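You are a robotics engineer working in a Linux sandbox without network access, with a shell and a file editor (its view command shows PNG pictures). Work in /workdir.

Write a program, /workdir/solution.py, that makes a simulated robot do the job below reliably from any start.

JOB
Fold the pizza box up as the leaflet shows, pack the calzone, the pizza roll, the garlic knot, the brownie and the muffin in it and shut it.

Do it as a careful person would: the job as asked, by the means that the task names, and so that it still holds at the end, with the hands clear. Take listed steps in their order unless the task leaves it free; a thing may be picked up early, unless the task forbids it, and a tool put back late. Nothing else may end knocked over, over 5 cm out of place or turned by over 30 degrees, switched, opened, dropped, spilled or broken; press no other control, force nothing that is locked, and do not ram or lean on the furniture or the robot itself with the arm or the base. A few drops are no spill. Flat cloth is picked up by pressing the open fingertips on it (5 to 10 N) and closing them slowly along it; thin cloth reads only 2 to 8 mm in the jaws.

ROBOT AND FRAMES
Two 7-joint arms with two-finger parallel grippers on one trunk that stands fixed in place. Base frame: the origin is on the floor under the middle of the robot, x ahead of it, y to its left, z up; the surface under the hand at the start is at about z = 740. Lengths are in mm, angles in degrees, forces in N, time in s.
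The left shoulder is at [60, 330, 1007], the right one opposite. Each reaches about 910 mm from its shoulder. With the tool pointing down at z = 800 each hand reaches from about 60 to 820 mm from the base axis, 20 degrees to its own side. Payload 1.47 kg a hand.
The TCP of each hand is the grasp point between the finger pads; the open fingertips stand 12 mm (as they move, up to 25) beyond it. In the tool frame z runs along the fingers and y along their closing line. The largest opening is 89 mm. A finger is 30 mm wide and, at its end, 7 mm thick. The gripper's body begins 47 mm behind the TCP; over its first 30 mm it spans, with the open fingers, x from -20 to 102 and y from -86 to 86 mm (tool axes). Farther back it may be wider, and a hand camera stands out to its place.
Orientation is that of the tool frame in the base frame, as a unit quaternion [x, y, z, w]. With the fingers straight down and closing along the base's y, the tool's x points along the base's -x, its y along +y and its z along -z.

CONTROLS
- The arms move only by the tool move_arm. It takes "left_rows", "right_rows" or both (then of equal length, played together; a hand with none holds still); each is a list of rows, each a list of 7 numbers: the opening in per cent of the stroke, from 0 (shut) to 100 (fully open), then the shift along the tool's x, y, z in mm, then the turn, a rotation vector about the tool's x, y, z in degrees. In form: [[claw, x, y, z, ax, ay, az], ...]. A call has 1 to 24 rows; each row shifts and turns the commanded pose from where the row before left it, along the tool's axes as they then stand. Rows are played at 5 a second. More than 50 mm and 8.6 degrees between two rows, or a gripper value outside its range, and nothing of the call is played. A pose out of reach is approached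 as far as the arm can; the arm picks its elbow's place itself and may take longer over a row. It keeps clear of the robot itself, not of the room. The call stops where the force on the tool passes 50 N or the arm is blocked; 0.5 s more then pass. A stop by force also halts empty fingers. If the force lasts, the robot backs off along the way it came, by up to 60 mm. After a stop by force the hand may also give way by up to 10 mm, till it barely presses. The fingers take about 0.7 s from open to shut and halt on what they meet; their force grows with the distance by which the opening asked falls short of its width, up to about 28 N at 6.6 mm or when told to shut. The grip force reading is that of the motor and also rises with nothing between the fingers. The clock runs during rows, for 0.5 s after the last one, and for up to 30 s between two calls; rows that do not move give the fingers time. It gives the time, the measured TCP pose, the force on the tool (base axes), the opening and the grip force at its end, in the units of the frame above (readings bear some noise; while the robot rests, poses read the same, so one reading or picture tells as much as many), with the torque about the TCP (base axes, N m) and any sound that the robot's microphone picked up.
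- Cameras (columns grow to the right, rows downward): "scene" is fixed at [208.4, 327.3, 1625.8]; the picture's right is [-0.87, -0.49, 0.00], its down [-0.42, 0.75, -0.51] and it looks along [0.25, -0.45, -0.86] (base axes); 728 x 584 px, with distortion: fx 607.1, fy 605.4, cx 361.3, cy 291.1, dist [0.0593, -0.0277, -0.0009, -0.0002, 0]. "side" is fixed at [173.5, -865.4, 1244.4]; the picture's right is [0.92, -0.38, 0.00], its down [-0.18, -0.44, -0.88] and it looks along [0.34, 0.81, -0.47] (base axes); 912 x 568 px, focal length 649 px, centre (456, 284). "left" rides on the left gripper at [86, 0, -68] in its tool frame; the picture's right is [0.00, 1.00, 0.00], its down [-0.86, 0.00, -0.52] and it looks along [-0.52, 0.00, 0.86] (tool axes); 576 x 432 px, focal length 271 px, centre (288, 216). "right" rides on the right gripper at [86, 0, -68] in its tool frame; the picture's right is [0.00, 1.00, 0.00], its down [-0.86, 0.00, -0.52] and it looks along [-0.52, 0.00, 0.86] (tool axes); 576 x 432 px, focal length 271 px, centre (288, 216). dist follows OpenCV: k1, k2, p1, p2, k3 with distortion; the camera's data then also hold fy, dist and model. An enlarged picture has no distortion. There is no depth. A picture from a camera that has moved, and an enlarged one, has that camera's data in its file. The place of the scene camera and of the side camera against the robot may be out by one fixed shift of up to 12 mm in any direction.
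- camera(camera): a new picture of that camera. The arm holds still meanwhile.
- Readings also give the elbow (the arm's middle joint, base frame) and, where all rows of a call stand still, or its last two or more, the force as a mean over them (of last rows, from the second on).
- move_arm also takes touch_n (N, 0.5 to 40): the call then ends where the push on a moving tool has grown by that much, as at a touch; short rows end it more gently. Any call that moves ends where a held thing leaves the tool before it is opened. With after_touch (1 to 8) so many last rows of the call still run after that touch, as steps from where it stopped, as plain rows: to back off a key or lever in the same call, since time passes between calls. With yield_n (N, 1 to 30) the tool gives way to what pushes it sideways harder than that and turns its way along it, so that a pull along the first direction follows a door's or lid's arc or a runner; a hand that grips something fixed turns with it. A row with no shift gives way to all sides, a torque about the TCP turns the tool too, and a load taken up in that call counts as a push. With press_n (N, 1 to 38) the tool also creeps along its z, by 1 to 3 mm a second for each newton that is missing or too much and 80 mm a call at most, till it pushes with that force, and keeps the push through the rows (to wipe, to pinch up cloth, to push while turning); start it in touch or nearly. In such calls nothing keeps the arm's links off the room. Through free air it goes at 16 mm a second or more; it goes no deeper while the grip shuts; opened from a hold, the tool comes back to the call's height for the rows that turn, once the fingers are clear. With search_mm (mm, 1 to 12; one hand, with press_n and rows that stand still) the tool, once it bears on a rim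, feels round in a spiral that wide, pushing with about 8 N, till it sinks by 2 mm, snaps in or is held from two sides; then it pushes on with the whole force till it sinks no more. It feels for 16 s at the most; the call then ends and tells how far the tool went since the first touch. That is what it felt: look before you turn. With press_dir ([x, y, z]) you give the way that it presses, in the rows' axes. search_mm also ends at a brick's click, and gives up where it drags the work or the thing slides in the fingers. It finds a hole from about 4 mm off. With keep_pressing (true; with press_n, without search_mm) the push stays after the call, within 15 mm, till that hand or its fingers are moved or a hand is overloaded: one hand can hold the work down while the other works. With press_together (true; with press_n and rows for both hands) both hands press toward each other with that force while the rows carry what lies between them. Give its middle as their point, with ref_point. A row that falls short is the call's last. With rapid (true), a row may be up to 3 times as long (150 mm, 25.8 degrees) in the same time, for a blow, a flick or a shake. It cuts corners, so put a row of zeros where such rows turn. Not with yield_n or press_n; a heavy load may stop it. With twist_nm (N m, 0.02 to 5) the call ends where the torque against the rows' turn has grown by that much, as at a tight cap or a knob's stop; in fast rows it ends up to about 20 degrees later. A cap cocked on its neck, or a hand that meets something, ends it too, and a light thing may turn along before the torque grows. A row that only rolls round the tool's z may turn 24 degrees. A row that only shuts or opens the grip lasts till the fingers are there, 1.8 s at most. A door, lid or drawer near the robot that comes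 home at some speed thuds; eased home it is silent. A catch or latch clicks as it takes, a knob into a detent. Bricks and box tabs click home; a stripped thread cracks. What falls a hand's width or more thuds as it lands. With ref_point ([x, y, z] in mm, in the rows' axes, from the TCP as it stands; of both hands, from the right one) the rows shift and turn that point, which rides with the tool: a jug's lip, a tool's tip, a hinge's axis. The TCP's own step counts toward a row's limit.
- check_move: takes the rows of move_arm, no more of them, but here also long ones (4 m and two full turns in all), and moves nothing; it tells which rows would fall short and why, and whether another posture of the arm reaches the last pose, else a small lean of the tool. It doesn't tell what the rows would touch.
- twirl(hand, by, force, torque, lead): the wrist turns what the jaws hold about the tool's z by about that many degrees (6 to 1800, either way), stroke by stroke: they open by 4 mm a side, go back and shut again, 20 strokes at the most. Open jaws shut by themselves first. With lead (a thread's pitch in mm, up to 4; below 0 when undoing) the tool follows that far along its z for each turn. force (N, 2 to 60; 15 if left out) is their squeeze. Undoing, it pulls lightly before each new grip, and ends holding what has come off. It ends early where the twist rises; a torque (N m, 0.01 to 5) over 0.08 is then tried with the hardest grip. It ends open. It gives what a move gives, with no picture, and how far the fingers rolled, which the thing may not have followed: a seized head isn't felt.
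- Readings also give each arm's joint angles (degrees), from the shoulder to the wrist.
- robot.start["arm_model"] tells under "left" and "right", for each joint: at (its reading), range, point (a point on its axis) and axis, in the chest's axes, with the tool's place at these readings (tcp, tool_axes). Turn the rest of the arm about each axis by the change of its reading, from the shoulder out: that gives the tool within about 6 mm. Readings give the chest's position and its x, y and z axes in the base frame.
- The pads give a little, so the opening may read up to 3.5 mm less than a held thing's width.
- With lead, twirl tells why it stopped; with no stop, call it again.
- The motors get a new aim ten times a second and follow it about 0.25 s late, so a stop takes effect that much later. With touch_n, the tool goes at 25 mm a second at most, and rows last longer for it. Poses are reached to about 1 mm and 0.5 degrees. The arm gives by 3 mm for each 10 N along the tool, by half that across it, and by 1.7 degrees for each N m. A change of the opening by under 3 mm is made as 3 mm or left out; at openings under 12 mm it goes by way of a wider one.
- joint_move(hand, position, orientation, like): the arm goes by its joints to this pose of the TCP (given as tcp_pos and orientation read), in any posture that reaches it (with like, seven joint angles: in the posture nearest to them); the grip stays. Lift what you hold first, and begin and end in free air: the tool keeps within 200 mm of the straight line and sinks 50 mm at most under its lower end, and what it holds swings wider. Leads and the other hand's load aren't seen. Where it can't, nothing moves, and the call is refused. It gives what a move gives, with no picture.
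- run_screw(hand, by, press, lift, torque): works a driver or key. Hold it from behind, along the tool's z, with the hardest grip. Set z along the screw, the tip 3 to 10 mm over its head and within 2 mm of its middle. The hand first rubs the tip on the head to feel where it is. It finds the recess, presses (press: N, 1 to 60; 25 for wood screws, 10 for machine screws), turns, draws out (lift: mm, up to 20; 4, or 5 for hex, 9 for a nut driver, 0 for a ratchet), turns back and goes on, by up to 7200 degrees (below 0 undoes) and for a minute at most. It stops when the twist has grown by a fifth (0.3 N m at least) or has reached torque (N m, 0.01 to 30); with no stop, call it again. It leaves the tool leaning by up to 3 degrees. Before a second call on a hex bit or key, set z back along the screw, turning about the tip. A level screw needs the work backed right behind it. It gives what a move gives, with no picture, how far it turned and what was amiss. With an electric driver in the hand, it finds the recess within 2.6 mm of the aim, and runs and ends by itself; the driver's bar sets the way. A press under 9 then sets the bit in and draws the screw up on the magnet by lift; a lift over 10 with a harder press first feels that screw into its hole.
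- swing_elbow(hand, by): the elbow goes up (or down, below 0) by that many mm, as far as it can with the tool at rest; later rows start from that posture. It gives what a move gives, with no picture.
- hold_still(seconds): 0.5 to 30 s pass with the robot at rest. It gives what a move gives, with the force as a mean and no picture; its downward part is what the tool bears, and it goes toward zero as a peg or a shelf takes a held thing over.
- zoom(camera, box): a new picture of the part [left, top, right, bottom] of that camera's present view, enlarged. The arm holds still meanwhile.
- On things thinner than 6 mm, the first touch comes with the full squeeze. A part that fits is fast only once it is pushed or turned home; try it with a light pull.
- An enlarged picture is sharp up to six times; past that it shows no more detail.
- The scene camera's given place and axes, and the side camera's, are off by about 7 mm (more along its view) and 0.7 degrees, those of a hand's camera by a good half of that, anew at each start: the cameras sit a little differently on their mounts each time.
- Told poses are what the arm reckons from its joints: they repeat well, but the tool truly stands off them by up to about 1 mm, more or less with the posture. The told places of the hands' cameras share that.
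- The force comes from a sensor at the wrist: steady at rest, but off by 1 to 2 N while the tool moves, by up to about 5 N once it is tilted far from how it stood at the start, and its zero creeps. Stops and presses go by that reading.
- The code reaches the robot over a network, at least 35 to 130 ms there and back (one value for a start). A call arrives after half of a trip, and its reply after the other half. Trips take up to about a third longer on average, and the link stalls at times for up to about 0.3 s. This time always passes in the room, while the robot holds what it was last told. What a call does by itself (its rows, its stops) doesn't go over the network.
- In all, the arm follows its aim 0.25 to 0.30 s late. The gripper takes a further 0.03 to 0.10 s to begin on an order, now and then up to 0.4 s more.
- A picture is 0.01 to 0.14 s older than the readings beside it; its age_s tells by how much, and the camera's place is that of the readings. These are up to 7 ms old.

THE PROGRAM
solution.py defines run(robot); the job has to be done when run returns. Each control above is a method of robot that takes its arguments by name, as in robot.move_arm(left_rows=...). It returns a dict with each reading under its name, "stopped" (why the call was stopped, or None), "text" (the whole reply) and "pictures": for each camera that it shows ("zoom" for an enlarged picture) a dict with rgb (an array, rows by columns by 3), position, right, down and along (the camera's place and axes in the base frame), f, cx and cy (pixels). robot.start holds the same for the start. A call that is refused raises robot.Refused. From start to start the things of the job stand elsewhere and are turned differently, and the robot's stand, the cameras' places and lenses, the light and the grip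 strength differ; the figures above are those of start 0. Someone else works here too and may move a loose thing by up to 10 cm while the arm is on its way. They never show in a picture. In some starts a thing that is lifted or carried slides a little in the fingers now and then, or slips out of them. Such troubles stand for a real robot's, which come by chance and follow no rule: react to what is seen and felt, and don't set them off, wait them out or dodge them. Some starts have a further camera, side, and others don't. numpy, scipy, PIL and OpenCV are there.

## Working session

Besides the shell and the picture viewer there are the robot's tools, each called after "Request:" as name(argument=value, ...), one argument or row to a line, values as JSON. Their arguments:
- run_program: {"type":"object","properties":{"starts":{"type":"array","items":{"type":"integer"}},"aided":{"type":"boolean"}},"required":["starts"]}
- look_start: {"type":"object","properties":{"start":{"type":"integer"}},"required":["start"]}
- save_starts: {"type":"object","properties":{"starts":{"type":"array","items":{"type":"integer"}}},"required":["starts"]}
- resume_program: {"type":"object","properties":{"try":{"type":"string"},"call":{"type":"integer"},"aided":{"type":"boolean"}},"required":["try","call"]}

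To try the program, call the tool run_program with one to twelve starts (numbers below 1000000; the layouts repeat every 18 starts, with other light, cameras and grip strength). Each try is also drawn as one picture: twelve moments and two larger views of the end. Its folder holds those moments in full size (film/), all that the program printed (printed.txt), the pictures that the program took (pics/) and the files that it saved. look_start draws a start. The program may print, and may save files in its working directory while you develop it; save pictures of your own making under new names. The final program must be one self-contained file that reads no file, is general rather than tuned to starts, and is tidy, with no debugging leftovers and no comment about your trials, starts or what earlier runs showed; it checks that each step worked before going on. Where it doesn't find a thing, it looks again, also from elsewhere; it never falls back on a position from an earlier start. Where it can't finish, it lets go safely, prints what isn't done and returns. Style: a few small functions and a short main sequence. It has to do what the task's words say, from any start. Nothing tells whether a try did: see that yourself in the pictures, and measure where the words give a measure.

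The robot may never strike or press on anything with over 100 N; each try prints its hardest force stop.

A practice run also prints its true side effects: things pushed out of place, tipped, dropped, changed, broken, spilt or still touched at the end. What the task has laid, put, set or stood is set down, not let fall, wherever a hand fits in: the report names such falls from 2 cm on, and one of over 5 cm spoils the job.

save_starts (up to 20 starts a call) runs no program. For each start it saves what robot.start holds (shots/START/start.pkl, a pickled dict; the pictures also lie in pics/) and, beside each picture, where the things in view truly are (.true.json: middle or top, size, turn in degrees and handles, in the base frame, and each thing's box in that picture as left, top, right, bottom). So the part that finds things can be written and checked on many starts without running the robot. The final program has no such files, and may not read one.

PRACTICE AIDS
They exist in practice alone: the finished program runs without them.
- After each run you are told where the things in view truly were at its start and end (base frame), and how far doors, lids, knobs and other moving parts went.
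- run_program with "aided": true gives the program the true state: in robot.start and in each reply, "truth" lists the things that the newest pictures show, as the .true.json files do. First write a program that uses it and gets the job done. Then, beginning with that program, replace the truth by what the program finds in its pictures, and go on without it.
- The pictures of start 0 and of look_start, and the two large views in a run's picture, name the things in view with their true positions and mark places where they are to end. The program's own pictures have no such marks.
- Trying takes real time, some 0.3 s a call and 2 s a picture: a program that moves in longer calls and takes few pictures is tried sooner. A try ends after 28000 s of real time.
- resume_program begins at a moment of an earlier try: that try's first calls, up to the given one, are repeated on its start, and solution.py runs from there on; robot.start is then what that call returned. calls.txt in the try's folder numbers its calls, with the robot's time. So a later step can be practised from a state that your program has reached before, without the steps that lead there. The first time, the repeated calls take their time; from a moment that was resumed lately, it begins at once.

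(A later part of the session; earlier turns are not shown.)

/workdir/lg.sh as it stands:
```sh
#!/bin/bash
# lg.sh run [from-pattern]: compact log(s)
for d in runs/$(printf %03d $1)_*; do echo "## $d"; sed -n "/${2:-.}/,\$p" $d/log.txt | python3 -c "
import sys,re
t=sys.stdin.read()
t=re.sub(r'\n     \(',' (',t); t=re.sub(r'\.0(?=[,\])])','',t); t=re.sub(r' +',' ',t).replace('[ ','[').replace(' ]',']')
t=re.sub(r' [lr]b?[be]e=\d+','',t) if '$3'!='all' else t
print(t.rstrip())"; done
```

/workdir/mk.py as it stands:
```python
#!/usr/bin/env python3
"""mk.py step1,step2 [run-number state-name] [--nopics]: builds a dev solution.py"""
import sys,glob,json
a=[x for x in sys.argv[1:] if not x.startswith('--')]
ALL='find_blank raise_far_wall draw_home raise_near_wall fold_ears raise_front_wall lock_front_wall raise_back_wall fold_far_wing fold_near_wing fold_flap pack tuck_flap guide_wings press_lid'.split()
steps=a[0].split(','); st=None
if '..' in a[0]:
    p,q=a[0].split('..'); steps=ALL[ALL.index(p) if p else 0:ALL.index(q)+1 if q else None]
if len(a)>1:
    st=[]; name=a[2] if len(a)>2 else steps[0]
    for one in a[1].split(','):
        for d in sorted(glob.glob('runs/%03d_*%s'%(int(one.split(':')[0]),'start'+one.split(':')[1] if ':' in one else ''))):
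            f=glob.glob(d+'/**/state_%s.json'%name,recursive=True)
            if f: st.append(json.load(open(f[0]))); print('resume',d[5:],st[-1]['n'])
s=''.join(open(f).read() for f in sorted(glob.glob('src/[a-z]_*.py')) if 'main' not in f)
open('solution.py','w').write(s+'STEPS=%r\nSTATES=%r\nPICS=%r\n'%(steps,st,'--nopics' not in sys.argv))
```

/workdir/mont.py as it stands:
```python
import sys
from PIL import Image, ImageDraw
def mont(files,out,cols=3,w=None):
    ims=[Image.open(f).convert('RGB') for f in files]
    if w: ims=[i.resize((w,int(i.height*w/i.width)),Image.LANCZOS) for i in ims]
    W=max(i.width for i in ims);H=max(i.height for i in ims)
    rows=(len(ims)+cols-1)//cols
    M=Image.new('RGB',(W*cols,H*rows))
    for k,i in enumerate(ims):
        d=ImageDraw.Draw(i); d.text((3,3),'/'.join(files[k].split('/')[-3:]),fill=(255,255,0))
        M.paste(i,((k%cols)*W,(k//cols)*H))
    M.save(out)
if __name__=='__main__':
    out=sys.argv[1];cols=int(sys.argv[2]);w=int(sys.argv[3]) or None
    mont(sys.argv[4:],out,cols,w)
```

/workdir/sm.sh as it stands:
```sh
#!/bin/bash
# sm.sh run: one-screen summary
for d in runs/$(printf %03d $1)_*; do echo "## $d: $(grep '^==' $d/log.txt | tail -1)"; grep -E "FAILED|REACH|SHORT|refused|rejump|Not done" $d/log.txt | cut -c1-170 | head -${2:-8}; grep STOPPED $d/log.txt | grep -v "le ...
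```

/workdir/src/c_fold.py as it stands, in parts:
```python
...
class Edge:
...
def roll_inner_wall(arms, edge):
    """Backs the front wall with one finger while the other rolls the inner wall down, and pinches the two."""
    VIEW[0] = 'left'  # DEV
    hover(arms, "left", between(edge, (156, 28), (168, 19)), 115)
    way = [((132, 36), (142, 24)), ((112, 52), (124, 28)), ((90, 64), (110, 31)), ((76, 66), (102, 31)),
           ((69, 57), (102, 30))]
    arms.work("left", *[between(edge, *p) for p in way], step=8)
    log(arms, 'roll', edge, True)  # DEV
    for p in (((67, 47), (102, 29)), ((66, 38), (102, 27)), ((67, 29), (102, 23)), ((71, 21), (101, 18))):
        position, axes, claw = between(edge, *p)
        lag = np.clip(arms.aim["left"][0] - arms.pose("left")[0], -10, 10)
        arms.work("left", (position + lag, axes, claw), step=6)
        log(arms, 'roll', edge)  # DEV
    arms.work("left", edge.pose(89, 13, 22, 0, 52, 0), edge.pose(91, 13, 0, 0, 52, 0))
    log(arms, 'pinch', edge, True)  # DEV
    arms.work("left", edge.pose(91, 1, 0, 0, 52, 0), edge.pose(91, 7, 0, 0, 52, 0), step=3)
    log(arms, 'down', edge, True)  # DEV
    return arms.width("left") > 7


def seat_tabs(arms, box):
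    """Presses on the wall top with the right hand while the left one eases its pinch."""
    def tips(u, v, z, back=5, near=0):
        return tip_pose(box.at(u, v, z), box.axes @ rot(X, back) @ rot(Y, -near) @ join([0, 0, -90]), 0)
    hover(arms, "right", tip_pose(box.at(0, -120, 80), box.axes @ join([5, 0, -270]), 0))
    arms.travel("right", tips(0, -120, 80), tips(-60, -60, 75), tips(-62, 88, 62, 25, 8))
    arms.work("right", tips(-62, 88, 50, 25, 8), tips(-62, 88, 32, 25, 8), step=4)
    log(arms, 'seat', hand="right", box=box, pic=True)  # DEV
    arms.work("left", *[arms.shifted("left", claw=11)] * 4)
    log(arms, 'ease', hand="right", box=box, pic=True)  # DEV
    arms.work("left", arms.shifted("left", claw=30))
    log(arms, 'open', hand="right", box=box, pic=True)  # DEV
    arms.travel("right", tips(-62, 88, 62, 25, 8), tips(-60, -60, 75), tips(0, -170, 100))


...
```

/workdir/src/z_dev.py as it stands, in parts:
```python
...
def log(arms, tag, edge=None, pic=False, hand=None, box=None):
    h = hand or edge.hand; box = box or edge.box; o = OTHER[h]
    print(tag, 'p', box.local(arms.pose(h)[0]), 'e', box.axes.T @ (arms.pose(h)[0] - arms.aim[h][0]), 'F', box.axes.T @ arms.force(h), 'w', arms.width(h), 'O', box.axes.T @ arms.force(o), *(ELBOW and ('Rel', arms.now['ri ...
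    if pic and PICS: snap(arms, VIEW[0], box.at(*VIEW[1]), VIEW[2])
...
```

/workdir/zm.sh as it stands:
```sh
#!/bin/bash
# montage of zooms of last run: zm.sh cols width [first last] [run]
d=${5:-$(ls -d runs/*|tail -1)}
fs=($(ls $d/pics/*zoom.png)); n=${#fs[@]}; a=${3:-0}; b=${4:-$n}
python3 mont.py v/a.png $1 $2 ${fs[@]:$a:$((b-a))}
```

Request:
run_program(
  starts=[40,44,45,49,54,57],
  aided=true,
)

```text
start 40: the program ran to its end; ended at 246 s after 134 calls; force stops 1, the hardest at 63 N; side effects: pizza box front is still touched; pizza box roll is still touched; pizza box inner is still touched; picture: runs/072_start40/film.png
truly, at the start (base frame, mm): pizza box middle [351.0, -175.0, 741.0], turned -179.0 degrees; calzone middle [315.0, 192.0, 764.0], turned -89.0 degrees; pizza box inside top [351.0, -176.0, 743.0], turned -179.0 degrees; pizza roll middle [417.0, 196.0, 763.0], turned -89.0 degrees; garlic knot middle [519.0, 197.0, 763.0], turned -89.0 degrees; brownie middle [367.0, 123.0, 763.0], turned -89.0 degrees; muffin middle [469.0, 125.0, 766.0], turned -89.0 degrees; pizza box front wall middle [349.0, -59.0, 741.0], turned to -0.0 degrees (shut 90.0, open 0.0); pizza box wall top middle [348.0, -34.0, 741.0], turned to 0.0 degrees (shut 90.0, open 0.0); pizza box left side middle [462.0, -172.0, 741.0], turned to 0.0 degrees (shut 90.0, open 0.0); pizza box left front ear middle [459.0, -54.0, 741.0], turned to -0.0 degrees (shut 90.0, open 0.0); pizza box inner wall middle [348.0, -9.0, 741.0], turned to 0.0 degrees (shut 90.0, open 0.0); pizza box right side middle [240.0, -177.0, 741.0], turned to 0.0 degrees (shut 90.0, open 0.0); bread board middle [417.0, 160.0, 746.0], turned -89.0 degrees; pizza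 box right front ear middle [238.0, -59.0, 741.0], turned to -0.0 degrees (shut 90.0, open 0.0); pizza box back wall middle [354.0, -290.0, 741.0], turned to -0.0 degrees (shut 90.0, open 0.0)
truly, at the end (base frame, mm): pizza box middle [435.0, -158.0, 743.0], turned 175.0 degrees; calzone middle [315.0, 192.0, 764.0], turned -89.0 degrees; pizza box inside top [434.0, -160.0, 744.0], turned 175.0 degrees; pizza roll middle [417.0, 196.0, 763.0], turned -89.0 degrees; garlic knot middle [519.0, 197.0, 763.0], turned -89.0 degrees; brownie middle [367.0, 123.0, 763.0], turned -89.0 degrees; muffin middle [469.0, 125.0, 766.0], turned -89.0 degrees; pizza box left front ear middle [506.0, -74.0, 764.0], turned to 89.9 degrees (shut 90.0, open 0.0); pizza box right front ear middle [381.0, -62.0, 764.0], turned to 89.9 degrees (shut 90.0, open 0.0); pizza box wall top middle [443.0, -68.0, 786.0], turned to 62.2 degrees (shut 90.0, open 0.0); pizza box inner wall middle [443.0, -71.0, 766.0], turned to 117.4 degrees (shut 90.0, open 0.0); pizza box front wall middle [443.0, -65.0, 763.0], turned to 90.4 degrees (shut 90.0, open 0.0); pizza box right side middle [345.0, -150.0, 764.0], turned to 87.8 degrees (shut 90.0, open 0.0); pizza box left side middle [524.0, -167.0, 764.0], turned to 87.8 degrees (shut 90.0, open 0.0); pizza box right back ear middle [360.0, -245.0, 766.0], turned to 83.4 degrees (shut 90.0, open 0.0); pizza box left back ear middle [491.0, -259.0, 766.0], turned to 80.7 degrees (shut 90.0, open 0.0)
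truly, parts that move: pizza box front wall turns from 90 (shut) to 0 (open) degrees: -0 at the start, -0.3 to 90.6 on the way, 90.4 at the end; pizza box wall top turns from 90 (shut) to 0 (open) degrees: 0 at the start, 0 to 62.3 on the way, 62.2 at the end; pizza box left side turns from 90 (shut) to 0 (open) degrees: 0 at the start, 0 to 134 on the way, 87.8 at the end; pizza box left front ear turns from 90 (shut) to 0 (open) degrees: -0 at the start, -0 to 159 on the way, 89.9 at the end; pizza box inner wall turns from 90 (shut) to 0 (open) degrees: 0 at the start, -1.5 to 121.3 on the way, 117.4 at the end; pizza box right side turns from 90 (shut) to 0 (open) degrees: 0 at the start, 0 to 137.4 on the way, 87.8 at the end; pizza box right front ear turns from 90 (shut) to 0 (open) degrees: -0 at the start, -4.1 to 161.5 on the way, 89.9 at the end; pizza box back wall turns from 90 (shut) to 0 (open) degrees: -0 at the start, -0.1 to 0.3 on the way, -0.1 at the end
FAILED lock_front_wall the right hand was stopped: stopped in row 8 (right hand): the force on the tool passed its limit at 63 N (the readings are from after the stop); the commanded pose is now the measured one

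start 44: the program ran to its end; ended at 65 s after 37 calls; force stops 1, the hardest at 50 N; side effects: pizza box left side is still touched; picture: runs/072_start44/film.png
truly, at the start (base frame, mm): pizza box middle [516.0, -141.0, 741.0], turned 166.0 degrees; calzone middle [330.0, 195.0, 764.0], turned -92.0 degrees; pizza box inside top [516.0, -142.0, 743.0], turned 166.0 degrees; pizza roll middle [432.0, 194.0, 763.0], turned -92.0 degrees; garlic knot middle [534.0, 190.0, 763.0], turned -92.0 degrees; brownie middle [378.0, 124.0, 763.0], turned -92.0 degrees; muffin middle [480.0, 120.0, 766.0], turned -92.0 degrees; pizza box front wall middle [544.0, -28.0, 741.0], turned to -0.0 degrees (shut 90.0, open 0.0); pizza box right side middle [409.0, -115.0, 741.0], turned to 0.0 degrees (shut 90.0, open 0.0); pizza box wall top middle [549.0, -4.0, 741.0], turned to 0.0 degrees (shut 90.0, open 0.0); pizza box right front ear middle [437.0, 0.0, 741.0], turned to -0.0 degrees (shut 90.0, open 0.0); pizza box inner wall middle [555.0, 20.0, 741.0], turned to 0.0 degrees (shut 90.0, open 0.0); pizza box left side middle [624.0, -167.0, 741.0], turned to 0.0 degrees (shut 90.0, open 0.0); pizza box back wall middle [489.0, -253.0, 741.0], turned to -0.0 degrees (shut 90.0, open 0.0); pizza box left front ear middle [651.0, -53.0, 741.0], turned to -0.0 degrees (shut 90.0, open 0.0); pizza box right back ear middle [381.0, -226.0, 741.0], turned to 0.0 degrees (shut 90.0, open 0.0)
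truly, at the end (base frame, mm): pizza box middle [432.0, -158.0, 743.0], turned 174.0 degrees; calzone middle [330.0, 195.0, 764.0], turned -92.0 degrees; pizza box inside top [432.0, -159.0, 745.0], turned 174.0 degrees; pizza roll middle [432.0, 194.0, 763.0], turned -92.0 degrees; garlic knot middle [534.0, 190.0, 763.0], turned -92.0 degrees; brownie middle [378.0, 124.0, 763.0], turned -92.0 degrees; muffin middle [480.0, 120.0, 766.0], turned -92.0 degrees; pizza box left side middle [522.0, -167.0, 766.0], turned to 84.9 degrees (shut 90.0, open 0.0); pizza box left front ear middle [534.0, -49.0, 766.0], turned to -1.2 degrees (shut 90.0, open 0.0); pizza box left back ear middle [511.0, -281.0, 765.0], turned to -1.2 degrees (shut 90.0, open 0.0); pizza box front wall middle [443.0, -42.0, 743.0], turned to 0.3 degrees (shut 90.0, open 0.0); pizza box back wall middle [421.0, -273.0, 743.0], turned to -0.0 degrees (shut 90.0, open 0.0); pizza box right side middle [322.0, -147.0, 742.0], turned to 0.1 degrees (shut 90.0, open 0.0); pizza box wall top middle [446.0, -18.0, 744.0], turned to -0.0 degrees (shut 90.0, open 0.0); pizza box right front ear middle [333.0, -30.0, 742.0], turned to 0.4 degrees (shut 90.0, open 0.0); pizza box inner wall middle [448.0, 7.0, 744.0], turned to -0.0 degrees (shut 90.0, open 0.0)
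truly, parts that move: pizza box front wall turns from 90 (shut) to 0 (open) degrees: -0 at the start, -0 to 0.3 on the way, 0.3 at the end; pizza box right side turns from 90 (shut) to 0 (open) degrees: 0 at the start, 0 to 1.4 on the way, 0.1 at the end; pizza box wall top turns from 90 (shut) to 0 (open) degrees: 0 at the start, 0 to 0 on the way, -0 at the end; pizza box right front ear turns from 90 (shut) to 0 (open) degrees: -0 at the start, -0 to 0.4 on the way, 0.4 at the end; pizza box inner wall turns from 90 (shut) to 0 (open) degrees: 0 at the start, 0 to 0 on the way, -0 at the end; pizza box left side turns from 90 (shut) to 0 (open) degrees: 0 at the start, 0 to 135.6 on the way, 84.9 at the end; pizza box back wall turns from 90 (shut) to 0 (open) degrees: -0 at the start, -0 to 0.5 on the way, -0 at the end; pizza box left front ear turns from 90 (shut) to 0 (open) degrees: -0 at the start, -2.6 to -0 on the way, -1.2 at the end
FAILED draw_home the left hand was stopped: stopped in row 3 (right hand): the force on the tool passed its limit at 50 N (the readings are from after the stop); the commanded pose is now the measured one

start 45: the program ran to its end; ended at 235 s after 132 calls; force stops 1, the hardest at 65 N; side effects: pizza box front is still touched; pizza box roll is still touched; pizza box inner is still touched; picture: runs/072_start45/film.png
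truly, at the start (base frame, mm): pizza box middle [476.0, -153.0, 741.0], turned 150.0 degrees; calzone middle [341.0, 186.0, 764.0], turned -85.0 degrees; pizza box inside top [475.0, -155.0, 743.0], turned 150.0 degrees; pizza roll middle [442.0, 198.0, 763.0], turned -85.0 degrees; garlic knot middle [543.0, 207.0, 763.0], turned -85.0 degrees; brownie middle [397.0, 122.0, 763.0], turned -85.0 degrees; muffin middle [499.0, 131.0, 766.0], turned -85.0 degrees; pizza box right side middle [381.0, -97.0, 741.0], turned to 0.0 degrees (shut 90.0, open 0.0); pizza box back wall middle [418.0, -253.0, 741.0], turned to -0.0 degrees (shut 90.0, open 0.0); pizza box right back ear middle [323.0, -196.0, 741.0], turned to 0.0 degrees (shut 90.0, open 0.0); pizza box front wall middle [535.0, -53.0, 741.0], turned to -0.0 degrees (shut 90.0, open 0.0); pizza box left side middle [572.0, -209.0, 741.0], turned to 0.0 degrees (shut 90.0, open 0.0); pizza box right front ear middle [441.0, 4.0, 741.0], turned to -0.0 degrees (shut 90.0, open 0.0); pizza box wall top middle [548.0, -32.0, 741.0], turned to 0.0 degrees (shut 90.0, open 0.0); pizza box left back ear middle [513.0, -308.0, 741.0], turned to 0.0 degrees (shut 90.0, open 0.0); bread board middle [445.0, 162.0, 746.0], turned -85.0 degrees
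truly, at the end (base frame, mm): pizza box middle [433.0, -159.0, 743.0], turned 175.0 degrees; calzone middle [341.0, 186.0, 764.0], turned -85.0 degrees; pizza box inside top [433.0, -160.0, 745.0], turned 175.0 degrees; pizza roll middle [442.0, 198.0, 763.0], turned -85.0 degrees; garlic knot middle [543.0, 207.0, 763.0], turned -85.0 degrees; brownie middle [397.0, 122.0, 763.0], turned -85.0 degrees; muffin middle [499.0, 131.0, 766.0], turned -85.0 degrees; pizza box left front ear middle [504.0, -73.0, 764.0], turned to 89.8 degrees (shut 90.0, open 0.0); pizza box right front ear middle [379.0, -62.0, 764.0], turned to 89.8 degrees (shut 90.0, open 0.0); pizza box wall top middle [442.0, -67.0, 786.0], turned to 63.9 degrees (shut 90.0, open 0.0); pizza box inner wall middle [441.0, -71.0, 766.0], turned to 115.9 degrees (shut 90.0, open 0.0); pizza box front wall middle [442.0, -65.0, 763.0], turned to 90.3 degrees (shut 90.0, open 0.0); pizza box right side middle [344.0, -150.0, 765.0], turned to 87.9 degrees (shut 90.0, open 0.0); pizza box left side middle [523.0, -166.0, 765.0], turned to 87.9 degrees (shut 90.0, open 0.0); pizza box right back ear middle [360.0, -247.0, 768.0], turned to 80.4 degrees (shut 90.0, open 0.0); pizza box left back ear middle [490.0, -258.0, 768.0], turned to 81.1 degrees (shut 90.0, open 0.0)
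truly, parts that move: pizza box right side turns from 90 (shut) to 0 (open) degrees: 0 at the start, 0 to 137.4 on the way, 87.9 at the end; pizza box back wall turns from 90 (shut) to 0 (open) degrees: -0 at the start, -0.7 to 0.4 on the way, -0.7 at the end; pizza box right back ear turns from 90 (shut) to 0 (open) degrees: 0 at the start, -4.3 to 157.1 on the way, 80.4 at the end; pizza box front wall turns from 90 (shut) to 0 (open) degrees: -0 at the start, -0.3 to 91.6 on the way, 90.3 at the end; pizza box left side turns from 90 (shut) to 0 (open) degrees: 0 at the start, 0 to 136 on the way, 87.9 at the end; pizza box right front ear turns from 90 (shut) to 0 (open) degrees: -0 at the start, -4.2 to 158.6 on the way, 89.8 at the end; pizza box wall top turns from 90 (shut) to 0 (open) degrees: 0 at the start, 0 to 63.9 on the way, 63.9 at the end; pizza box left back ear turns from 90 (shut) to 0 (open) degrees: 0 at the start, -3.3 to 157.8 on the way, 81.1 at the end
FAILED lock_front_wall the right hand was stopped: stopped in row 8 (right hand): the force on the tool passed its limit at 65 N (the readings are from after the stop); the commanded pose is now the measured one

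start 49: the program ran to its end; ended at 552 s after 276 calls; force stops 0; side effects: pizza box lid is still touched; picture: runs/072_start49/film.png
truly, at the start (base frame, mm): pizza box middle [430.0, -129.0, 741.0], turned -161.0 degrees; calzone middle [334.0, 202.0, 764.0], turned -93.0 degrees; pizza box inside top [430.0, -131.0, 743.0], turned -161.0 degrees; pizza roll middle [436.0, 199.0, 763.0], turned -93.0 degrees; garlic knot middle [538.0, 193.0, 763.0], turned -93.0 degrees; brownie middle [381.0, 130.0, 763.0], turned -93.0 degrees; muffin middle [483.0, 124.0, 766.0], turned -93.0 degrees; pizza box left side middle [535.0, -94.0, 741.0], turned to 0.0 degrees (shut 90.0, open 0.0); pizza box back wall middle [467.0, -239.0, 741.0], turned to -0.0 degrees (shut 90.0, open 0.0); bread board middle [434.0, 163.0, 746.0], turned -93.0 degrees; pizza box front wall middle [393.0, -19.0, 741.0], turned to -0.0 degrees (shut 90.0, open 0.0); pizza box right side middle [325.0, -164.0, 741.0], turned to 0.0 degrees (shut 90.0, open 0.0); pizza box wall top middle [385.0, 4.0, 741.0], turned to 0.0 degrees (shut 90.0, open 0.0); pizza box left back ear middle [571.0, -203.0, 741.0], turned to 0.0 degrees (shut 90.0, open 0.0); pizza box left front ear middle [497.0, 18.0, 741.0], turned to -0.0 degrees (shut 90.0, open 0.0); pizza box inner wall middle [377.0, 27.0, 741.0], turned to 0.0 degrees (shut 90.0, open 0.0)
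truly, at the end (base frame, mm): pizza box middle [436.0, -81.0, 741.0], turned 170.0 degrees; calzone middle [433.0, -79.0, 755.0], turned -99.0 degrees; pizza box inside top [436.0, -82.0, 743.0], turned 170.0 degrees; pizza roll middle [378.0, -115.0, 754.0], turned -102.0 degrees; garlic knot middle [475.0, -132.0, 754.0], turned -104.0 degrees; brownie middle [392.0, -35.0, 754.0], turned -99.0 degrees; muffin middle [488.0, -50.0, 757.0], turned -104.0 degrees; pizza box wall top middle [451.0, 9.0, 785.0], turned to 85.3 degrees (shut 90.0, open 0.0); pizza box inner wall middle [451.0, 5.0, 764.0], turned to 93.7 degrees (shut 90.0, open 0.0); pizza box front wall middle [452.0, 12.0, 763.0], turned to 89.3 degrees (shut 90.0, open 0.0); pizza box lid middle [435.0, -85.0, 782.0], turned to 90.8 degrees (shut 90.0, open 0.0); pizza box right lid wing middle [351.0, -68.0, 766.0], turned to 87.4 degrees (shut 90.0, open 0.0); pizza box right side middle [348.0, -66.0, 763.0], turned to 89.1 degrees (shut 90.0, open 0.0); pizza box left lid wing middle [519.0, -97.0, 766.0], turned to 87.4 degrees (shut 90.0, open 0.0); pizza box left side middle [524.0, -96.0, 763.0], turned to 89.1 degrees (shut 90.0, open 0.0); pizza box back wall middle [420.0, -173.0, 763.0], turned to 90.5 degrees (shut 90.0, open 0.0)
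truly, parts that move: pizza box left side turns from 90 (shut) to 0 (open) degrees: 0 at the start, 0 to 133.6 on the way, 89.1 at the end; pizza box back wall turns from 90 (shut) to 0 (open) degrees: -0 at the start, -0.3 to 90.6 on the way, 90.5 at the end; pizza box front wall turns from 90 (shut) to 0 (open) degrees: -0 at the start, -0.4 to 91.7 on the way, 89.3 at the end; pizza box right side turns from 90 (shut) to 0 (open) degrees: 0 at the start, 0 to 136.5 on the way, 89.1 at the end; pizza box wall top turns from 90 (shut) to 0 (open) degrees: 0 at the start, 0 to 90.4 on the way, 85.3 at the end; pizza box left back ear turns from 90 (shut) to 0 (open) degrees: 0 at the start, 0 to 158.3 on the way, 89.4 at the end; pizza box left front ear turns from 90 (shut) to 0 (open) degrees: -0 at the start, -0 to 157.4 on the way, 89.5 at the end; pizza box inner wall turns from 90 (shut) to 0 (open) degrees: 0 at the start, -1.5 to 109.8 on the way, 93.7 at the end
== end call 276 t 552.3

start 54: the program ran to its end; ended at 231 s after 132 calls; force stops 1, the hardest at 62 N; side effects: pizza box front is still touched; pizza box roll is still touched; pizza box inner is still touched; picture: runs/072_start54/film.png
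truly, at the start (base frame, mm): pizza box middle [493.0, -127.0, 741.0], turned 166.0 degrees; calzone middle [305.0, 168.0, 764.0], turned -72.0 degrees; pizza box inside top [493.0, -129.0, 743.0], turned 166.0 degrees; pizza roll middle [401.0, 203.0, 763.0], turned -72.0 degrees; garlic knot middle [498.0, 234.0, 763.0], turned -72.0 degrees; brownie middle [375.0, 119.0, 763.0], turned -72.0 degrees; muffin middle [472.0, 150.0, 766.0], turned -72.0 degrees; pizza box left side middle [601.0, -154.0, 741.0], turned to 0.0 degrees (shut 90.0, open 0.0); pizza box left back ear middle [572.0, -265.0, 741.0], turned to 0.0 degrees (shut 90.0, open 0.0); pizza box back wall middle [465.0, -239.0, 741.0], turned to -0.0 degrees (shut 90.0, open 0.0); pizza box leaflet middle [764.0, -239.0, 873.0], turned -97.0 degrees; pizza box left front ear middle [629.0, -39.0, 741.0], turned to -0.0 degrees (shut 90.0, open 0.0); pizza box front wall middle [521.0, -15.0, 741.0], turned to -0.0 degrees (shut 90.0, open 0.0); pizza box right side middle [386.0, -100.0, 741.0], turned to 0.0 degrees (shut 90.0, open 0.0); pizza box wall top middle [527.0, 10.0, 741.0], turned to 0.0 degrees (shut 90.0, open 0.0); pizza box left lid wing middle [536.0, -374.0, 741.0], turned to 0.0 degrees (shut 90.0, open 0.0)
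truly, at the end (base frame, mm): pizza box middle [433.0, -160.0, 743.0], turned 174.0 degrees; calzone middle [305.0, 168.0, 764.0], turned -72.0 degrees; pizza box inside top [433.0, -161.0, 744.0], turned 174.0 degrees; pizza roll middle [401.0, 203.0, 763.0], turned -72.0 degrees; garlic knot middle [498.0, 234.0, 763.0], turned -72.0 degrees; brownie middle [375.0, 119.0, 763.0], turned -72.0 degrees; muffin middle [472.0, 150.0, 766.0], turned -72.0 degrees; pizza box left front ear middle [504.0, -75.0, 764.0], turned to 89.6 degrees (shut 90.0, open 0.0); pizza box right front ear middle [380.0, -63.0, 764.0], turned to 89.6 degrees (shut 90.0, open 0.0); pizza box wall top middle [442.0, -69.0, 786.0], turned to 68.4 degrees (shut 90.0, open 0.0); pizza box inner wall middle [442.0, -72.0, 766.0], turned to 111.7 degrees (shut 90.0, open 0.0); pizza box front wall middle [442.0, -66.0, 763.0], turned to 90.1 degrees (shut 90.0, open 0.0); pizza box right side middle [344.0, -150.0, 764.0], turned to 88.1 degrees (shut 90.0, open 0.0); pizza box left side middle [522.0, -168.0, 764.0], turned to 88.1 degrees (shut 90.0, open 0.0); pizza box right back ear middle [358.0, -247.0, 766.0], turned to 80.1 degrees (shut 90.0, open 0.0); pizza box left back ear middle [489.0, -260.0, 766.0], turned to 80.7 degrees (shut 90.0, open 0.0)
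truly, parts that move: pizza box left side turns from 90 (shut) to 0 (open) degrees: 0 at the start, 0 to 135.5 on the way, 88.1 at the end; pizza box left back ear turns from 90 (shut) to 0 (open) degrees: 0 at the start, -2.2 to 157.9 on the way, 80.7 at the end; pizza box back wall turns from 90 (shut) to 0 (open) degrees: -0 at the start, -0.4 to 0.3 on the way, -0.3 at the end; pizza box left front ear turns from 90 (shut) to 0 (open) degrees: -0 at the start, -2.2 to 159.3 on the way, 89.6 at the end; pizza box front wall turns from 90 (shut) to 0 (open) degrees: -0 at the start, -0.3 to 91.8 on the way, 90.1 at the end; pizza box right side turns from 90 (shut) to 0 (open) degrees: 0 at the start, 0 to 136.4 on the way, 88.1 at the end; pizza box wall top turns from 90 (shut) to 0 (open) degrees: 0 at the start, 0 to 68.4 on the way, 68.4 at the end; pizza box left lid wing turns from 90 (shut) to 0 (open) degrees: 0 at the start, 0 to 0 on the way, 0 at the end
FAILED lock_front_wall the right hand was stopped: stopped in row 8 (right hand): the force on the tool passed its limit at 62 N (the readings are from after the stop); the commanded pose is now the measured one

start 57: the program ran to its end; ended at 242 s after 132 calls; force stops 1, the hardest at 65 N; side effects: pizza box front is still touched; pizza box roll is still touched; pizza box inner is still touched; picture: runs/072_start57/film.png
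truly, at the start (base frame, mm): pizza box middle [438.0, -147.0, 741.0], turned 179.0 degrees; calzone middle [314.0, 191.0, 764.0], turned -82.0 degrees; pizza box inside top [438.0, -149.0, 743.0], turned 179.0 degrees; pizza roll middle [415.0, 209.0, 763.0], turned -82.0 degrees; garlic knot middle [516.0, 223.0, 763.0], turned -82.0 degrees; brownie middle [374.0, 130.0, 763.0], turned -82.0 degrees; muffin middle [475.0, 145.0, 766.0], turned -82.0 degrees; dishtowel middle [677.0, 156.0, 768.0], its own corners [[634.0, 176.0, 741.0], [664.0, 237.0, 766.0], [632.0, 220.0, 768.0], [717.0, 38.0, 754.0]], 16% lying open; bread board middle [420.0, 173.0, 746.0], turned -82.0 degrees; pizza box back wall middle [437.0, -263.0, 741.0], turned to -0.0 degrees (shut 90.0, open 0.0); pizza box right side middle [328.0, -146.0, 741.0], turned to 0.0 degrees (shut 90.0, open 0.0); pizza box left side middle [549.0, -149.0, 741.0], turned to 0.0 degrees (shut 90.0, open 0.0); pizza box front wall middle [440.0, -31.0, 741.0], turned to -0.0 degrees (shut 90.0, open 0.0); pizza box right back ear middle [326.0, -261.0, 741.0], turned to 0.0 degrees (shut 90.0, open 0.0); pizza box left back ear middle [547.0, -264.0, 741.0], turned to 0.0 degrees (shut 90.0, open 0.0); pizza box wall top middle [440.0, -7.0, 741.0], turned to 0.0 degrees (shut 90.0, open 0.0)
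truly, at the end (base frame, mm): pizza box middle [435.0, -161.0, 744.0], turned 175.0 degrees; calzone middle [314.0, 191.0, 764.0], turned -82.0 degrees; pizza box inside top [434.0, -163.0, 745.0], turned 175.0 degrees; pizza roll middle [415.0, 209.0, 763.0], turned -82.0 degrees; garlic knot middle [516.0, 223.0, 763.0], turned -82.0 degrees; brownie middle [374.0, 130.0, 763.0], turned -82.0 degrees; muffin middle [475.0, 145.0, 766.0], turned -82.0 degrees; pizza box left front ear middle [505.0, -76.0, 764.0], turned to 89.9 degrees (shut 90.0, open 0.0); pizza box right front ear middle [380.0, -64.0, 764.0], turned to 89.9 degrees (shut 90.0, open 0.0); pizza box wall top middle [443.0, -70.0, 786.0], turned to 62.2 degrees (shut 90.0, open 0.0); pizza box inner wall middle [443.0, -73.0, 766.0], turned to 117.4 degrees (shut 90.0, open 0.0); pizza box front wall middle [443.0, -67.0, 763.0], turned to 90.4 degrees (shut 90.0, open 0.0); pizza box right side middle [345.0, -152.0, 765.0], turned to 87.8 degrees (shut 90.0, open 0.0); pizza box left side middle [524.0, -169.0, 765.0], turned to 87.8 degrees (shut 90.0, open 0.0); pizza box right back ear middle [360.0, -249.0, 768.0], turned to 79.8 degrees (shut 90.0, open 0.0); pizza box left back ear middle [491.0, -261.0, 768.0], turned to 81.0 degrees (shut 90.0, open 0.0)
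truly, parts that move: pizza box back wall turns from 90 (shut) to 0 (open) degrees: -0 at the start, -0.6 to 0.5 on the way, -0.6 at the end; pizza box right side turns from 90 (shut) to 0 (open) degrees: 0 at the start, 0 to 135.7 on the way, 87.8 at the end; pizza box left side turns from 90 (shut) to 0 (open) degrees: 0 at the start, 0 to 134.7 on the way, 87.8 at the end; pizza box front wall turns from 90 (shut) to 0 (open) degrees: -0 at the start, -0.3 to 92.3 on the way, 90.4 at the end; pizza box right back ear turns from 90 (shut) to 0 (open) degrees: 0 at the start, -1.8 to 155.5 on the way, 79.8 at the end; pizza box left back ear turns from 90 (shut) to 0 (open) degrees: 0 at the start, -1 to 158 on the way, 81 at the end; pizza box wall top turns from 90 (shut) to 0 (open) degrees: 0 at the start, 0 to 62.2 on the way, 62.2 at the end; pizza box right lid wing turns from 90 (shut) to 0 (open) degrees: 0 at the start, 0 to 0.4 on the way, 0.4 at the end
FAILED lock_front_wall the right hand was stopped: stopped in row 8 (right hand): the force on the tool passed its limit at 65 N (the readings are from after the stop); the commanded pose is now the measured one
```

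```bash
cd /workdir; ./sm.sh 72
```

```text
## runs/072_start40: == lock_front_wall call 119 t 216.6
FAILED lock_front_wall the right hand was stopped: stopped in row 8 (right hand): the force on the tool passed its limit at 63 N (the readings are from after the stop); t
STOPPED stopped in row 8 (right hand): the force on the tool passed its limit at 63 N (the readings are from after the stop); the commanded pose is no
 after ([435, -158, 743], 175, 1) lfe=90 rfe=90 wt=62 iw=117 fw=90 rs=88 ls=88 rbe=83 lbe=81
## runs/072_start44: == draw_home call 33 t 60.0
REACH left hand o  row 2 (row 2: the arm would meet the other arm; short by 32.0 mm and 0.0 degrees)
FAILED draw_home the left hand was stopped: stopped in row 3 (right hand): the force on the tool passed its limit at 50 N (the readings are from after the stop); the comm
STOPPED stopped in row 3 (right hand): the force on the tool passed its limit at 50 N (the readings are from after the stop); the commanded pose is no
 after ([432, -158, 743], 174, 1) ls=85
## runs/072_start45: == lock_front_wall call 118 t 209.2
FAILED lock_front_wall the right hand was stopped: stopped in row 8 (right hand): the force on the tool passed its limit at 65 N (the readings are from after the stop); t
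STOPPED stopped in row 8 (right hand): the force on the tool passed its limit at 65 N (the readings are from after the stop); the commanded pose is no
 after ([433, -159, 743], 175, 1) lfe=90 rfe=90 wt=64 iw=116 fw=90 rs=88 ls=88 rbe=80 lbe=81
## runs/072_start49: == end call 276 t 552.3
   rejump [79.3, -58.6, -72.8, 141.6, -29.8, 56.7, -59.9]
 after ([436, -81, 741], 170, 0) wt=85 lf=103 iw=94 fw=89 lid=91 rfe=90 lfe=90 rlw=87 rs=89
## runs/072_start54: == lock_front_wall call 118 t 204.9
FAILED lock_front_wall the right hand was stopped: stopped in row 8 (right hand): the force on the tool passed its limit at 62 N (the readings are from after the stop); t
STOPPED stopped in row 8 (right hand): the force on the tool passed its limit at 62 N (the readings are from after the stop); the commanded pose is no
 after ([433, -160, 743], 174, 1) lfe=90 rfe=90 wt=68 iw=112 fw=90 rs=88 ls=88 rbe=80 lbe=81
## runs/072_start57: == lock_front_wall call 118 t 213.2
FAILED lock_front_wall the right hand was stopped: stopped in row 8 (right hand): the force on the tool passed its limit at 65 N (the readings are from after the stop); t
STOPPED stopped in row 8 (right hand): the force on the tool passed its limit at 65 N (the readings are from after the stop); the commanded pose is no
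 after ([435, -161, 744], 175, 1) lfe=90 rfe=90 wt=62 iw=117 fw=90 rs=88 ls=88 rbe=80 lbe=81
```

```bash
cd /workdir && cp -r src src_072; for s in 40 49 54 57; do echo "## $s"; sed -n '/== lock_front/,/after/p' runs/072_start$s/log.txt | sed 's/\.0//g; s/  */ /g; s/\[ /[/g; s/ \]/]/g' | cut -c1-130; done; ./lg.sh 62 lock_front | head -24 | cut -c1-200; ./lg.sh 72 draw_home | sed -n '/start44/,/start45/p' | cut -c1-200 | head
```

```text
## 40
== lock_front_wall call 119 t 216.6
roll p [52.9 101.4 61.7] e [0.9 0.9 -0.1] F [-0.9 1.5 -1.7] w 42 O [-0.9 -2.7 19.4]
STOPPED stopped in row 2 (left hand): the held thing left the tool; the commanded pose is now the measured one
roll p [51.1 94.4 60.1] e [-0. -0.1 0.8] F [-0.6 0.5 0.5] w 40.1 O [-0.8 -2.9 20.3]
STOPPED stopped in row 2 (left hand): the held thing left the tool; the commanded pose is now the measured one
roll p [51.6 90.3 56.6] e [-0.4 -0.7 2.] F [-1.8 -0.5 2.6] w 36.7 O [-1.9 -3. 22.5]
roll p [53. 87.1 53.2] e [0.6 -2.2 5.5] F [-2. -0.2 8.3] w 37.2 O [-1.4 -2.2 21.5]
roll p [52.9 86. 51.] e [1.5 -4.6 12.6] F [-4.7 -0.4 17.7] w 32.9 O [-1.9 -2.6 22.]
pinch p [53. 85.3 49.2] e [1. -5.7 11.8] F [-3.9 -1.9 16.5] w 29.3 O [-1.6 -1.8 21.7]
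down p [53.2 89.5 41.9] e [1.2 -1.5 10.5] F [-6.1 3.7 18.1] w 19.9 O [-1.7 -2.5 22.]
STOPPED stopped in row 8 (right hand): the force on the tool passed its limit at 63 N (the readings are from after the stop); the 
## 49
== lock_front_wall call 118 t 208.2
roll p [52.4 100.7 63.3] e [0.4 0.3 1.5] F [0.7 2.2 3.1] w 42.9 O [0.1 -2.3 15.2]
STOPPED stopped in row 2 (left hand): the held thing left the tool; the commanded pose is now the measured one
roll p [52.6 93.2 61.9] e [1. -1.9 4.2] F [-0. 0.1 6.9] w 39.2 O [1.5 -1.5 16.2]
roll p [52.4 86.8 61.8] e [1.4 -6.1 10.6] F [-1.7 -3.5 13.9] w 37.6 O [2. -0.8 15.7]
STOPPED stopped in row 2 (left hand): the held thing left the tool; the commanded pose is now the measured one
roll p [50.2 94.7 40.5] e [-0.4 0.1 0.7] F [-0.6 -2.2 2.8] w 35.6 O [0.4 -1.1 16.5]
roll p [52.3 89. 42.9] e [-0.1 0.6 -0.2] F [-0.5 -2.4 0.9] w 31.2 O [1. -0. 16.2]
pinch p [52.8 93.5 40.1] e [0.8 2.5 2.7] F [-4.8 3.4 8.4] w 10.8 O [0.9 -0.2 16.1]
down p [53.3 93.5 40.] e [1.3 2.5 8.6] F [-8.9 5.7 18.4] w 9.7 O [1.3 -0.7 15.6]
seat p [-65.1 78.2 68.7] e [0.3 0.4 14.8] F [-2.7 -5. 30.2] w 0 O [-0.4 0.7 11.6]
SOUND ['heard: click, click']
ease p [-64.8 78.1 67.3] e [0.6 0.3 13.4] F [-1.9 -4.3 27.3] w 0 O [-0.5 0.7 0.]
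open p [-64.7 78.1 67.] e [0.7 0.3 13.1] F [-1.7 -4.1 26.7] w 0 O [-0.6 -0.1 0.1]
 after ([438, -160, 742], 175, 0) lfe=90 wt=90 iw=89 fw=89 ls=89 rfe=90 rbe=84
## 54
== lock_front_wall call 118 t 204.9
roll p [51.4 100.9 61.9] e [-0.6 0.5 0.1] F [0.8 1.3 -1.2] w 42 O [-0.4 -2.6 18.4]
roll p [51.7 93.1 62.4] e [-0.9 -1.8 3.3] F [-1.1 0.3 3.9] w 38.4 O [-0.3 -2.7 18.4]
roll p [52. 87.2 62.4] e [-0.9 -5.6 10.3] F [-2.9 -2.5 11.5] w 40 O [-0. -2.9 18.2]
roll p [52.4 87.4 54.1] e [-0.5 -6.7 14.3] F [-0.2 -3.2 9.1] w 36.4 O [-0.9 -3. 18.6]
roll p [53.6 87.2 47.7] e [1.1 -8. 13.9] F [-1.9 -4.9 15.4] w 32.1 O [-0.1 -2.4 17.6]
pinch p [53.4 85.1 46.4] e [1.4 -5.9 9.] F [1.5 -3.7 9.3] w 26.7 O [-0.1 -2.3 17.8]
down p [53.2 89.3 41.1] e [1.2 -1.7 9.7] F [-2.7 4.2 12.8] w 17.6 O [0. -2.7 17.8]
STOPPED stopped in row 3 (right hand): the held thing left the tool; the commanded pose is now the measured one
STOPPED stopped in row 8 (right hand): the force on the tool passed its limit at 62 N (the readings are from after the stop); the 
## 57
== lock_front_wall call 118 t 213.2
roll p [52. 101.4 62.4] e [0. 1. 0.6] F [-0.1 2.8 1.1] w 41.1 O [-1.2 -1.9 20.8]
roll p [51.9 92.6 64.3] e [-0.1 -1.9 5.7] F [-3.2 1.1 8.2] w 42 O [-1.2 -1.9 20.6]
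roll p [52. 84.3 63.2] e [-0.1 -8.5 13.5] F [-2.9 -5.2 16.] w 40.8 O [-0.9 -1.9 20.4]
roll p [51.8 81.5 63.2] e [-0.3 -15.6 23.4] F [-6.8 -9.7 28.6] w 39.6 O [-0.3 -1.7 19.8]
roll p [52.1 80.8 63.] e [-0.7 -17.7 29.2] F [-11.6 -8.1 38.3] w 38.4 O [0.4 -1.3 18.9]
STOPPED stopped in row 2 (left hand): the held thing left the tool; the commanded pose is now the measured one
pinch p [50.8 91. 39.] e [-1.2 -0. 1.6] F [-4.2 5.3 5.3] w 11.2 O [-1.2 -2.9 21.1]
down p [52. 91.5 38.] e [0. 0.5 6.6] F [-6.4 8.1 14.2] w 9.2 O [-0.6 -3.5 20.5]
STOPPED stopped in row 8 (right hand): the force on the tool passed its limit at 65 N (the readings are from after the stop); the 
## runs/062_start22
== lock_front_wall call 124 t 214.7
roll p [51.7 101.1 61.9] e [-0.3 0.7 0.1] F [-0. 1.6 -0.2] w 42.4 O [0. -1.5 15.5] ([431, -158, 741], 176, 0) lfe=86 wt=20 iw=71 fw=78 rs=77 ls=76 rfe=86
STOPPED stopped in row 2 (left hand): the held thing left the tool; the commanded pose is now the measured one
roll p [52.9 93.2 62.4] e [0.5 -1.6 3.3] F [-0.3 -0.6 4.4] w 39.1 O [-0. -2. 16.]
STOPPED stopped in row 2 (left hand): the held thing left the tool; the commanded pose is now the measured one
roll p [52.6 89.9 56.5] e [1.2 -4.1 4.4] F [1.2 -3.3 4.5] w 36.4 O [-0.4 -1.6 17.1]
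roll p [52.7 87.7 54.7] e [1.9 -7.5 8.5] F [2.2 -6.4 8.5] w 32.9 O [-0.1 -1.1 16.9]
roll p [52.3 85.3 53.] e [2.3 -12.3 15.] F [-1.1 -8.9 18.] w 28.8 O [0.3 -0.7 16.4]
pinch p [52.3 85.6 49.8] e [0.3 -5.4 8.4] F [-2.6 -2.6 12.] w 25.2 O [0.2 -0.7 16.4] ([431, -158, 741], 175, 0) lfe=89 wt=31 iw=112 fw=89 ls=84 rs=84 rfe=89
down p [54.5 92.1 35.8] e [2.5 1.1 4.4] F [-1.2 5.6 10.] w 9.6 O [0.2 -0.6 16.1] ([431, -158, 741], 175, 0) lfe=90 iw=122 wt=56 fw=91 ls=87 rs=87 rfe=90
seat p [-64.9 78.3 70.5] e [0.5 0.5 16.6] F [-2.8 -3.9 32.6] w 0.0 O [0.9 0.9 6.5] ([430, -161, 743], 175, 1) lfe=90 rfe=90 iw=116 wt=63 fw=90 rs=88 ls=88
SOUND ['heard: click, click']
ease p [-64.8 78. 68.4] e [0.6 0.3 14.5] F [-2.1 -3.7 29.2] w 0.0 O [-0.3 0.1 0.] ([430, -161, 743], 175, 1) lfe=90 rfe=90 wt=86 iw=95 fw=89 rs=89 ls=89
open p [-64.7 78.1 68.1] e [0.7 0.3 14.2] F [-2. -3.2 29.] w 0.0 O [0. -0.4 -0.2] ([430, -161, 743], 175, 1) lfe=90 rfe=90 wt=89 iw=92 fw=89 rs=89 ls=89
 after ([430, -161, 742], 175, 0) lfe=90 wt=88 iw=91 fw=89 ls=89 rfe=90
== raise_back_wall call 148 t 252.3
 find [428.5 -163.9 -5.2] share 0.67 ('err', array([-1.5, -2.9, -0.2]))
SHORT right [-50.5 16.6 70.2] 19.794066489518883 [-36.2, 73.5, 76.3, 24.1, -19.2, 132.1, -26.6]
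SHORT right [-50.5 17.2 66.6] 18.98171887088032 [-36.5, 70.4, 62.5, 27.2, -7.4, 129.9, -29.6]
SHORT right [-50.1 16.1 65.8] 18.718741127306206 [-35.5, 71, 61.8, 25.1, -7, 130.8, -29.6]
FAILED raise_back_wall the right hand does not reach [638. -419. 929.]
 after ([429, -164, 742], 175, 0) iw=93 fw=90 wt=88 rfe=90 lfe=90 rs=89 ls=89
## runs/072_start44
== draw_home call 33 t 60.0
STOPPED stopped in row 3 (right hand): the force on the tool passed its limit at 50 N (the readings are from after the stop); the commanded pose is now the measured one
REACH left hand o row 2 (row 2: the arm would meet the other arm; short by 32.0 mm and 0.0 degrees)
FAILED draw_home the left hand was stopped: stopped in row 3 (right hand): the force on the tool passed its limit at 50 N (the readings are from after the stop); the commanded pose is now the measured
 after ([432, -158, 743], 174, 1) ls=85
## runs/072_start45
```

```bash
cd /workdir && python3 - <<'E'
p='src/c_fold.py'; s=open(p).read()
s=s.replace("log(arms, 'roll', edge)  # DEV","log(arms, 'roll', edge, True)  # DEV")
s=s.replace("""tips(-62, 88, 32, 25, 8), step=4)""","""tips(-62, 88, 38, 25, 8), step=4)""")
open(p,'w').write(s)
E
./mk.py lock_front_wall 72:57 lock_front_wall
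```

```text
resume 072_start57 118
```

Request:
resume_program(
  try="072_start57",
  call=118,
  aided=true,
)

```text
start 57: the program ran to its end; ended at 245 s after 26 calls; force stops 0; side effects: none; picture: runs/073_start57/film.png
truly, at the start (base frame, mm): pizza box middle [438.0, -147.0, 741.0], turned 179.0 degrees; calzone middle [314.0, 191.0, 764.0], turned -82.0 degrees; pizza box inside top [438.0, -149.0, 743.0], turned 179.0 degrees; pizza roll middle [415.0, 209.0, 763.0], turned -82.0 degrees; garlic knot middle [516.0, 223.0, 763.0], turned -82.0 degrees; brownie middle [374.0, 130.0, 763.0], turned -82.0 degrees; muffin middle [475.0, 145.0, 766.0], turned -82.0 degrees; dishtowel middle [677.0, 156.0, 768.0], its own corners [[634.0, 176.0, 741.0], [664.0, 237.0, 766.0], [632.0, 220.0, 768.0], [717.0, 38.0, 754.0]], 16% lying open; bread board middle [420.0, 173.0, 746.0], turned -82.0 degrees; pizza box back wall middle [437.0, -263.0, 741.0], turned to -0.0 degrees (shut 90.0, open 0.0); pizza box right side middle [328.0, -146.0, 741.0], turned to 0.0 degrees (shut 90.0, open 0.0); pizza box left side middle [549.0, -149.0, 741.0], turned to 0.0 degrees (shut 90.0, open 0.0); pizza box front wall middle [440.0, -31.0, 741.0], turned to -0.0 degrees (shut 90.0, open 0.0); pizza box right back ear middle [326.0, -261.0, 741.0], turned to 0.0 degrees (shut 90.0, open 0.0); pizza box left back ear middle [547.0, -264.0, 741.0], turned to 0.0 degrees (shut 90.0, open 0.0); pizza box wall top middle [440.0, -7.0, 741.0], turned to 0.0 degrees (shut 90.0, open 0.0)
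truly, at the end (base frame, mm): pizza box middle [435.0, -159.0, 742.0], turned 175.0 degrees; calzone middle [314.0, 191.0, 764.0], turned -82.0 degrees; pizza box inside top [435.0, -161.0, 743.0], turned 175.0 degrees; pizza roll middle [415.0, 209.0, 763.0], turned -82.0 degrees; garlic knot middle [516.0, 223.0, 763.0], turned -82.0 degrees; brownie middle [374.0, 130.0, 763.0], turned -82.0 degrees; muffin middle [475.0, 145.0, 766.0], turned -82.0 degrees; pizza box left front ear middle [506.0, -74.0, 764.0], turned to 89.5 degrees (shut 90.0, open 0.0); pizza box wall top middle [444.0, -68.0, 785.0], turned to 82.8 degrees (shut 90.0, open 0.0); pizza box inner wall middle [443.0, -72.0, 764.0], turned to 96.2 degrees (shut 90.0, open 0.0); pizza box front wall middle [444.0, -65.0, 763.0], turned to 89.4 degrees (shut 90.0, open 0.0); pizza box left side middle [524.0, -167.0, 763.0], turned to 88.7 degrees (shut 90.0, open 0.0); pizza box lid middle [414.0, -384.0, 741.0], turned to 0.1 degrees (shut 90.0, open 0.0); pizza box back wall middle [424.0, -274.0, 742.0], turned to -0.1 degrees (shut 90.0, open 0.0); pizza box right back ear middle [361.0, -247.0, 763.0], turned to 79.7 degrees (shut 90.0, open 0.0); pizza box left back ear middle [491.0, -259.0, 763.0], turned to 80.9 degrees (shut 90.0, open 0.0)
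truly, parts that move: pizza box back wall turns from 90 (shut) to 0 (open) degrees: -0 at the start, -0.4 to 0.5 on the way, -0.1 at the end; pizza box right side turns from 90 (shut) to 0 (open) degrees: 0 at the start, 0 to 135.7 on the way, 88.7 at the end; pizza box left side turns from 90 (shut) to 0 (open) degrees: 0 at the start, 0 to 134.7 on the way, 88.7 at the end; pizza box front wall turns from 90 (shut) to 0 (open) degrees: -0 at the start, -0.3 to 92.4 on the way, 89.4 at the end; pizza box right back ear turns from 90 (shut) to 0 (open) degrees: 0 at the start, -1.8 to 155.5 on the way, 79.7 at the end; pizza box left back ear turns from 90 (shut) to 0 (open) degrees: 0 at the start, -1 to 158 on the way, 80.9 at the end; pizza box wall top turns from 90 (shut) to 0 (open) degrees: 0 at the start, 0 to 82.8 on the way, 82.8 at the end; pizza box right lid wing turns from 90 (shut) to 0 (open) degrees: 0 at the start, 0 to 0.4 on the way, 0.4 at the end
== end call 144 t 245.3
```

```bash
cd /workdir && ./lg.sh 73 | sed 's/ (\[4[^)]*)//' | cut -c1-170; ./zm.sh 4 400 >/dev/null
```

```text
## runs/073_start57
state 118 [430.0621520164716, -160.7335120331053, -4.574459828833543]
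== lock_front_wall call 118 t 213.3
roll p [51.8 101.4 62.3] e [-0.2 0.9 0.5] F [-1. 3. 1.6] w 42.0 O [-1.5 -2.1 21.] lfe=87 wt=16 iw=79 fw=77 rs=76 ls=76
roll p [51.9 92.5 64.1] e [-0.3 -2. 5.4] F [-2.5 0.4 7.7] w 40.5 O [-1.3 -1.9 20.5] lfe=97 wt=14 iw=83 fw=85 rs=77 ls=77
roll p [51.9 83.9 62.7] e [-0.3 -9.1 12.7] F [-4.5 -5.4 15.6] w 40.0 O [-0.9 -1.8 20.3] lfe=108 wt=13 iw=85 fw=92 ls=81 rs=80
roll p [51.9 82. 63.8] e [-0.5 -15.6 24.] F [-8.9 -7.8 30.4] w 38.4 O [-0.3 -1.8 19.8] lfe=107 wt=14 iw=87 fw=92 ls=82 rs=81
roll p [51.9 81.3 63.2] e [-1. -17.2 29.4] F [-12.3 -8.1 39.9] w 37.2 O [0.4 -1.3 18.7] lfe=105 wt=10 iw=97 fw=92 ls=84 rs=82
pinch p [50.8 91. 36.4] e [-1.2 -0. -1.] F [-1.5 -0.6 0.] w 13.9 O [-0.7 -0.4 19.5] lfe=90 iw=127 wt=45 fw=91 ls=88 rs=88
down p [52.2 92.6 35.7] e [0.2 1.6 4.3] F [-3.8 4. 6.] w 9.2 O [-0.5 -1. 19.3] lfe=90 iw=121 fw=91 wt=58 ls=88 rs=88
seat p [-65.4 80.1 69.1] e [0. 2.3 9.2] F [-13.7 -10.8 40.] w 0.0 O [0.2 1.8 4.1] lfe=90 rfe=90 iw=118 fw=90 wt=62 rs=88 ls=88
ease p [-63.8 80.3 68.3] e [1.6 2.5 8.4] F [-6.9 -7. 29.7] w 0.0 O [0.4 3.2 2.4] lfe=90 rfe=90 iw=109 fw=90 wt=71 rs=88 ls=88
SOUND ['heard: click, click']
open p [-63.5 80.5 67.1] e [1.9 2.7 7.2] F [-5.8 -4.2 27.] w 0.0 O [-0.2 0.5 0.1] lfe=90 rfe=90 wt=83 iw=96 fw=89 rs=89 ls=89
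 after lfe=90 wt=83 iw=96 fw=89 ls=89 rfe=90
 bw~-0 lid 0
== end call 144 t 245.3
```

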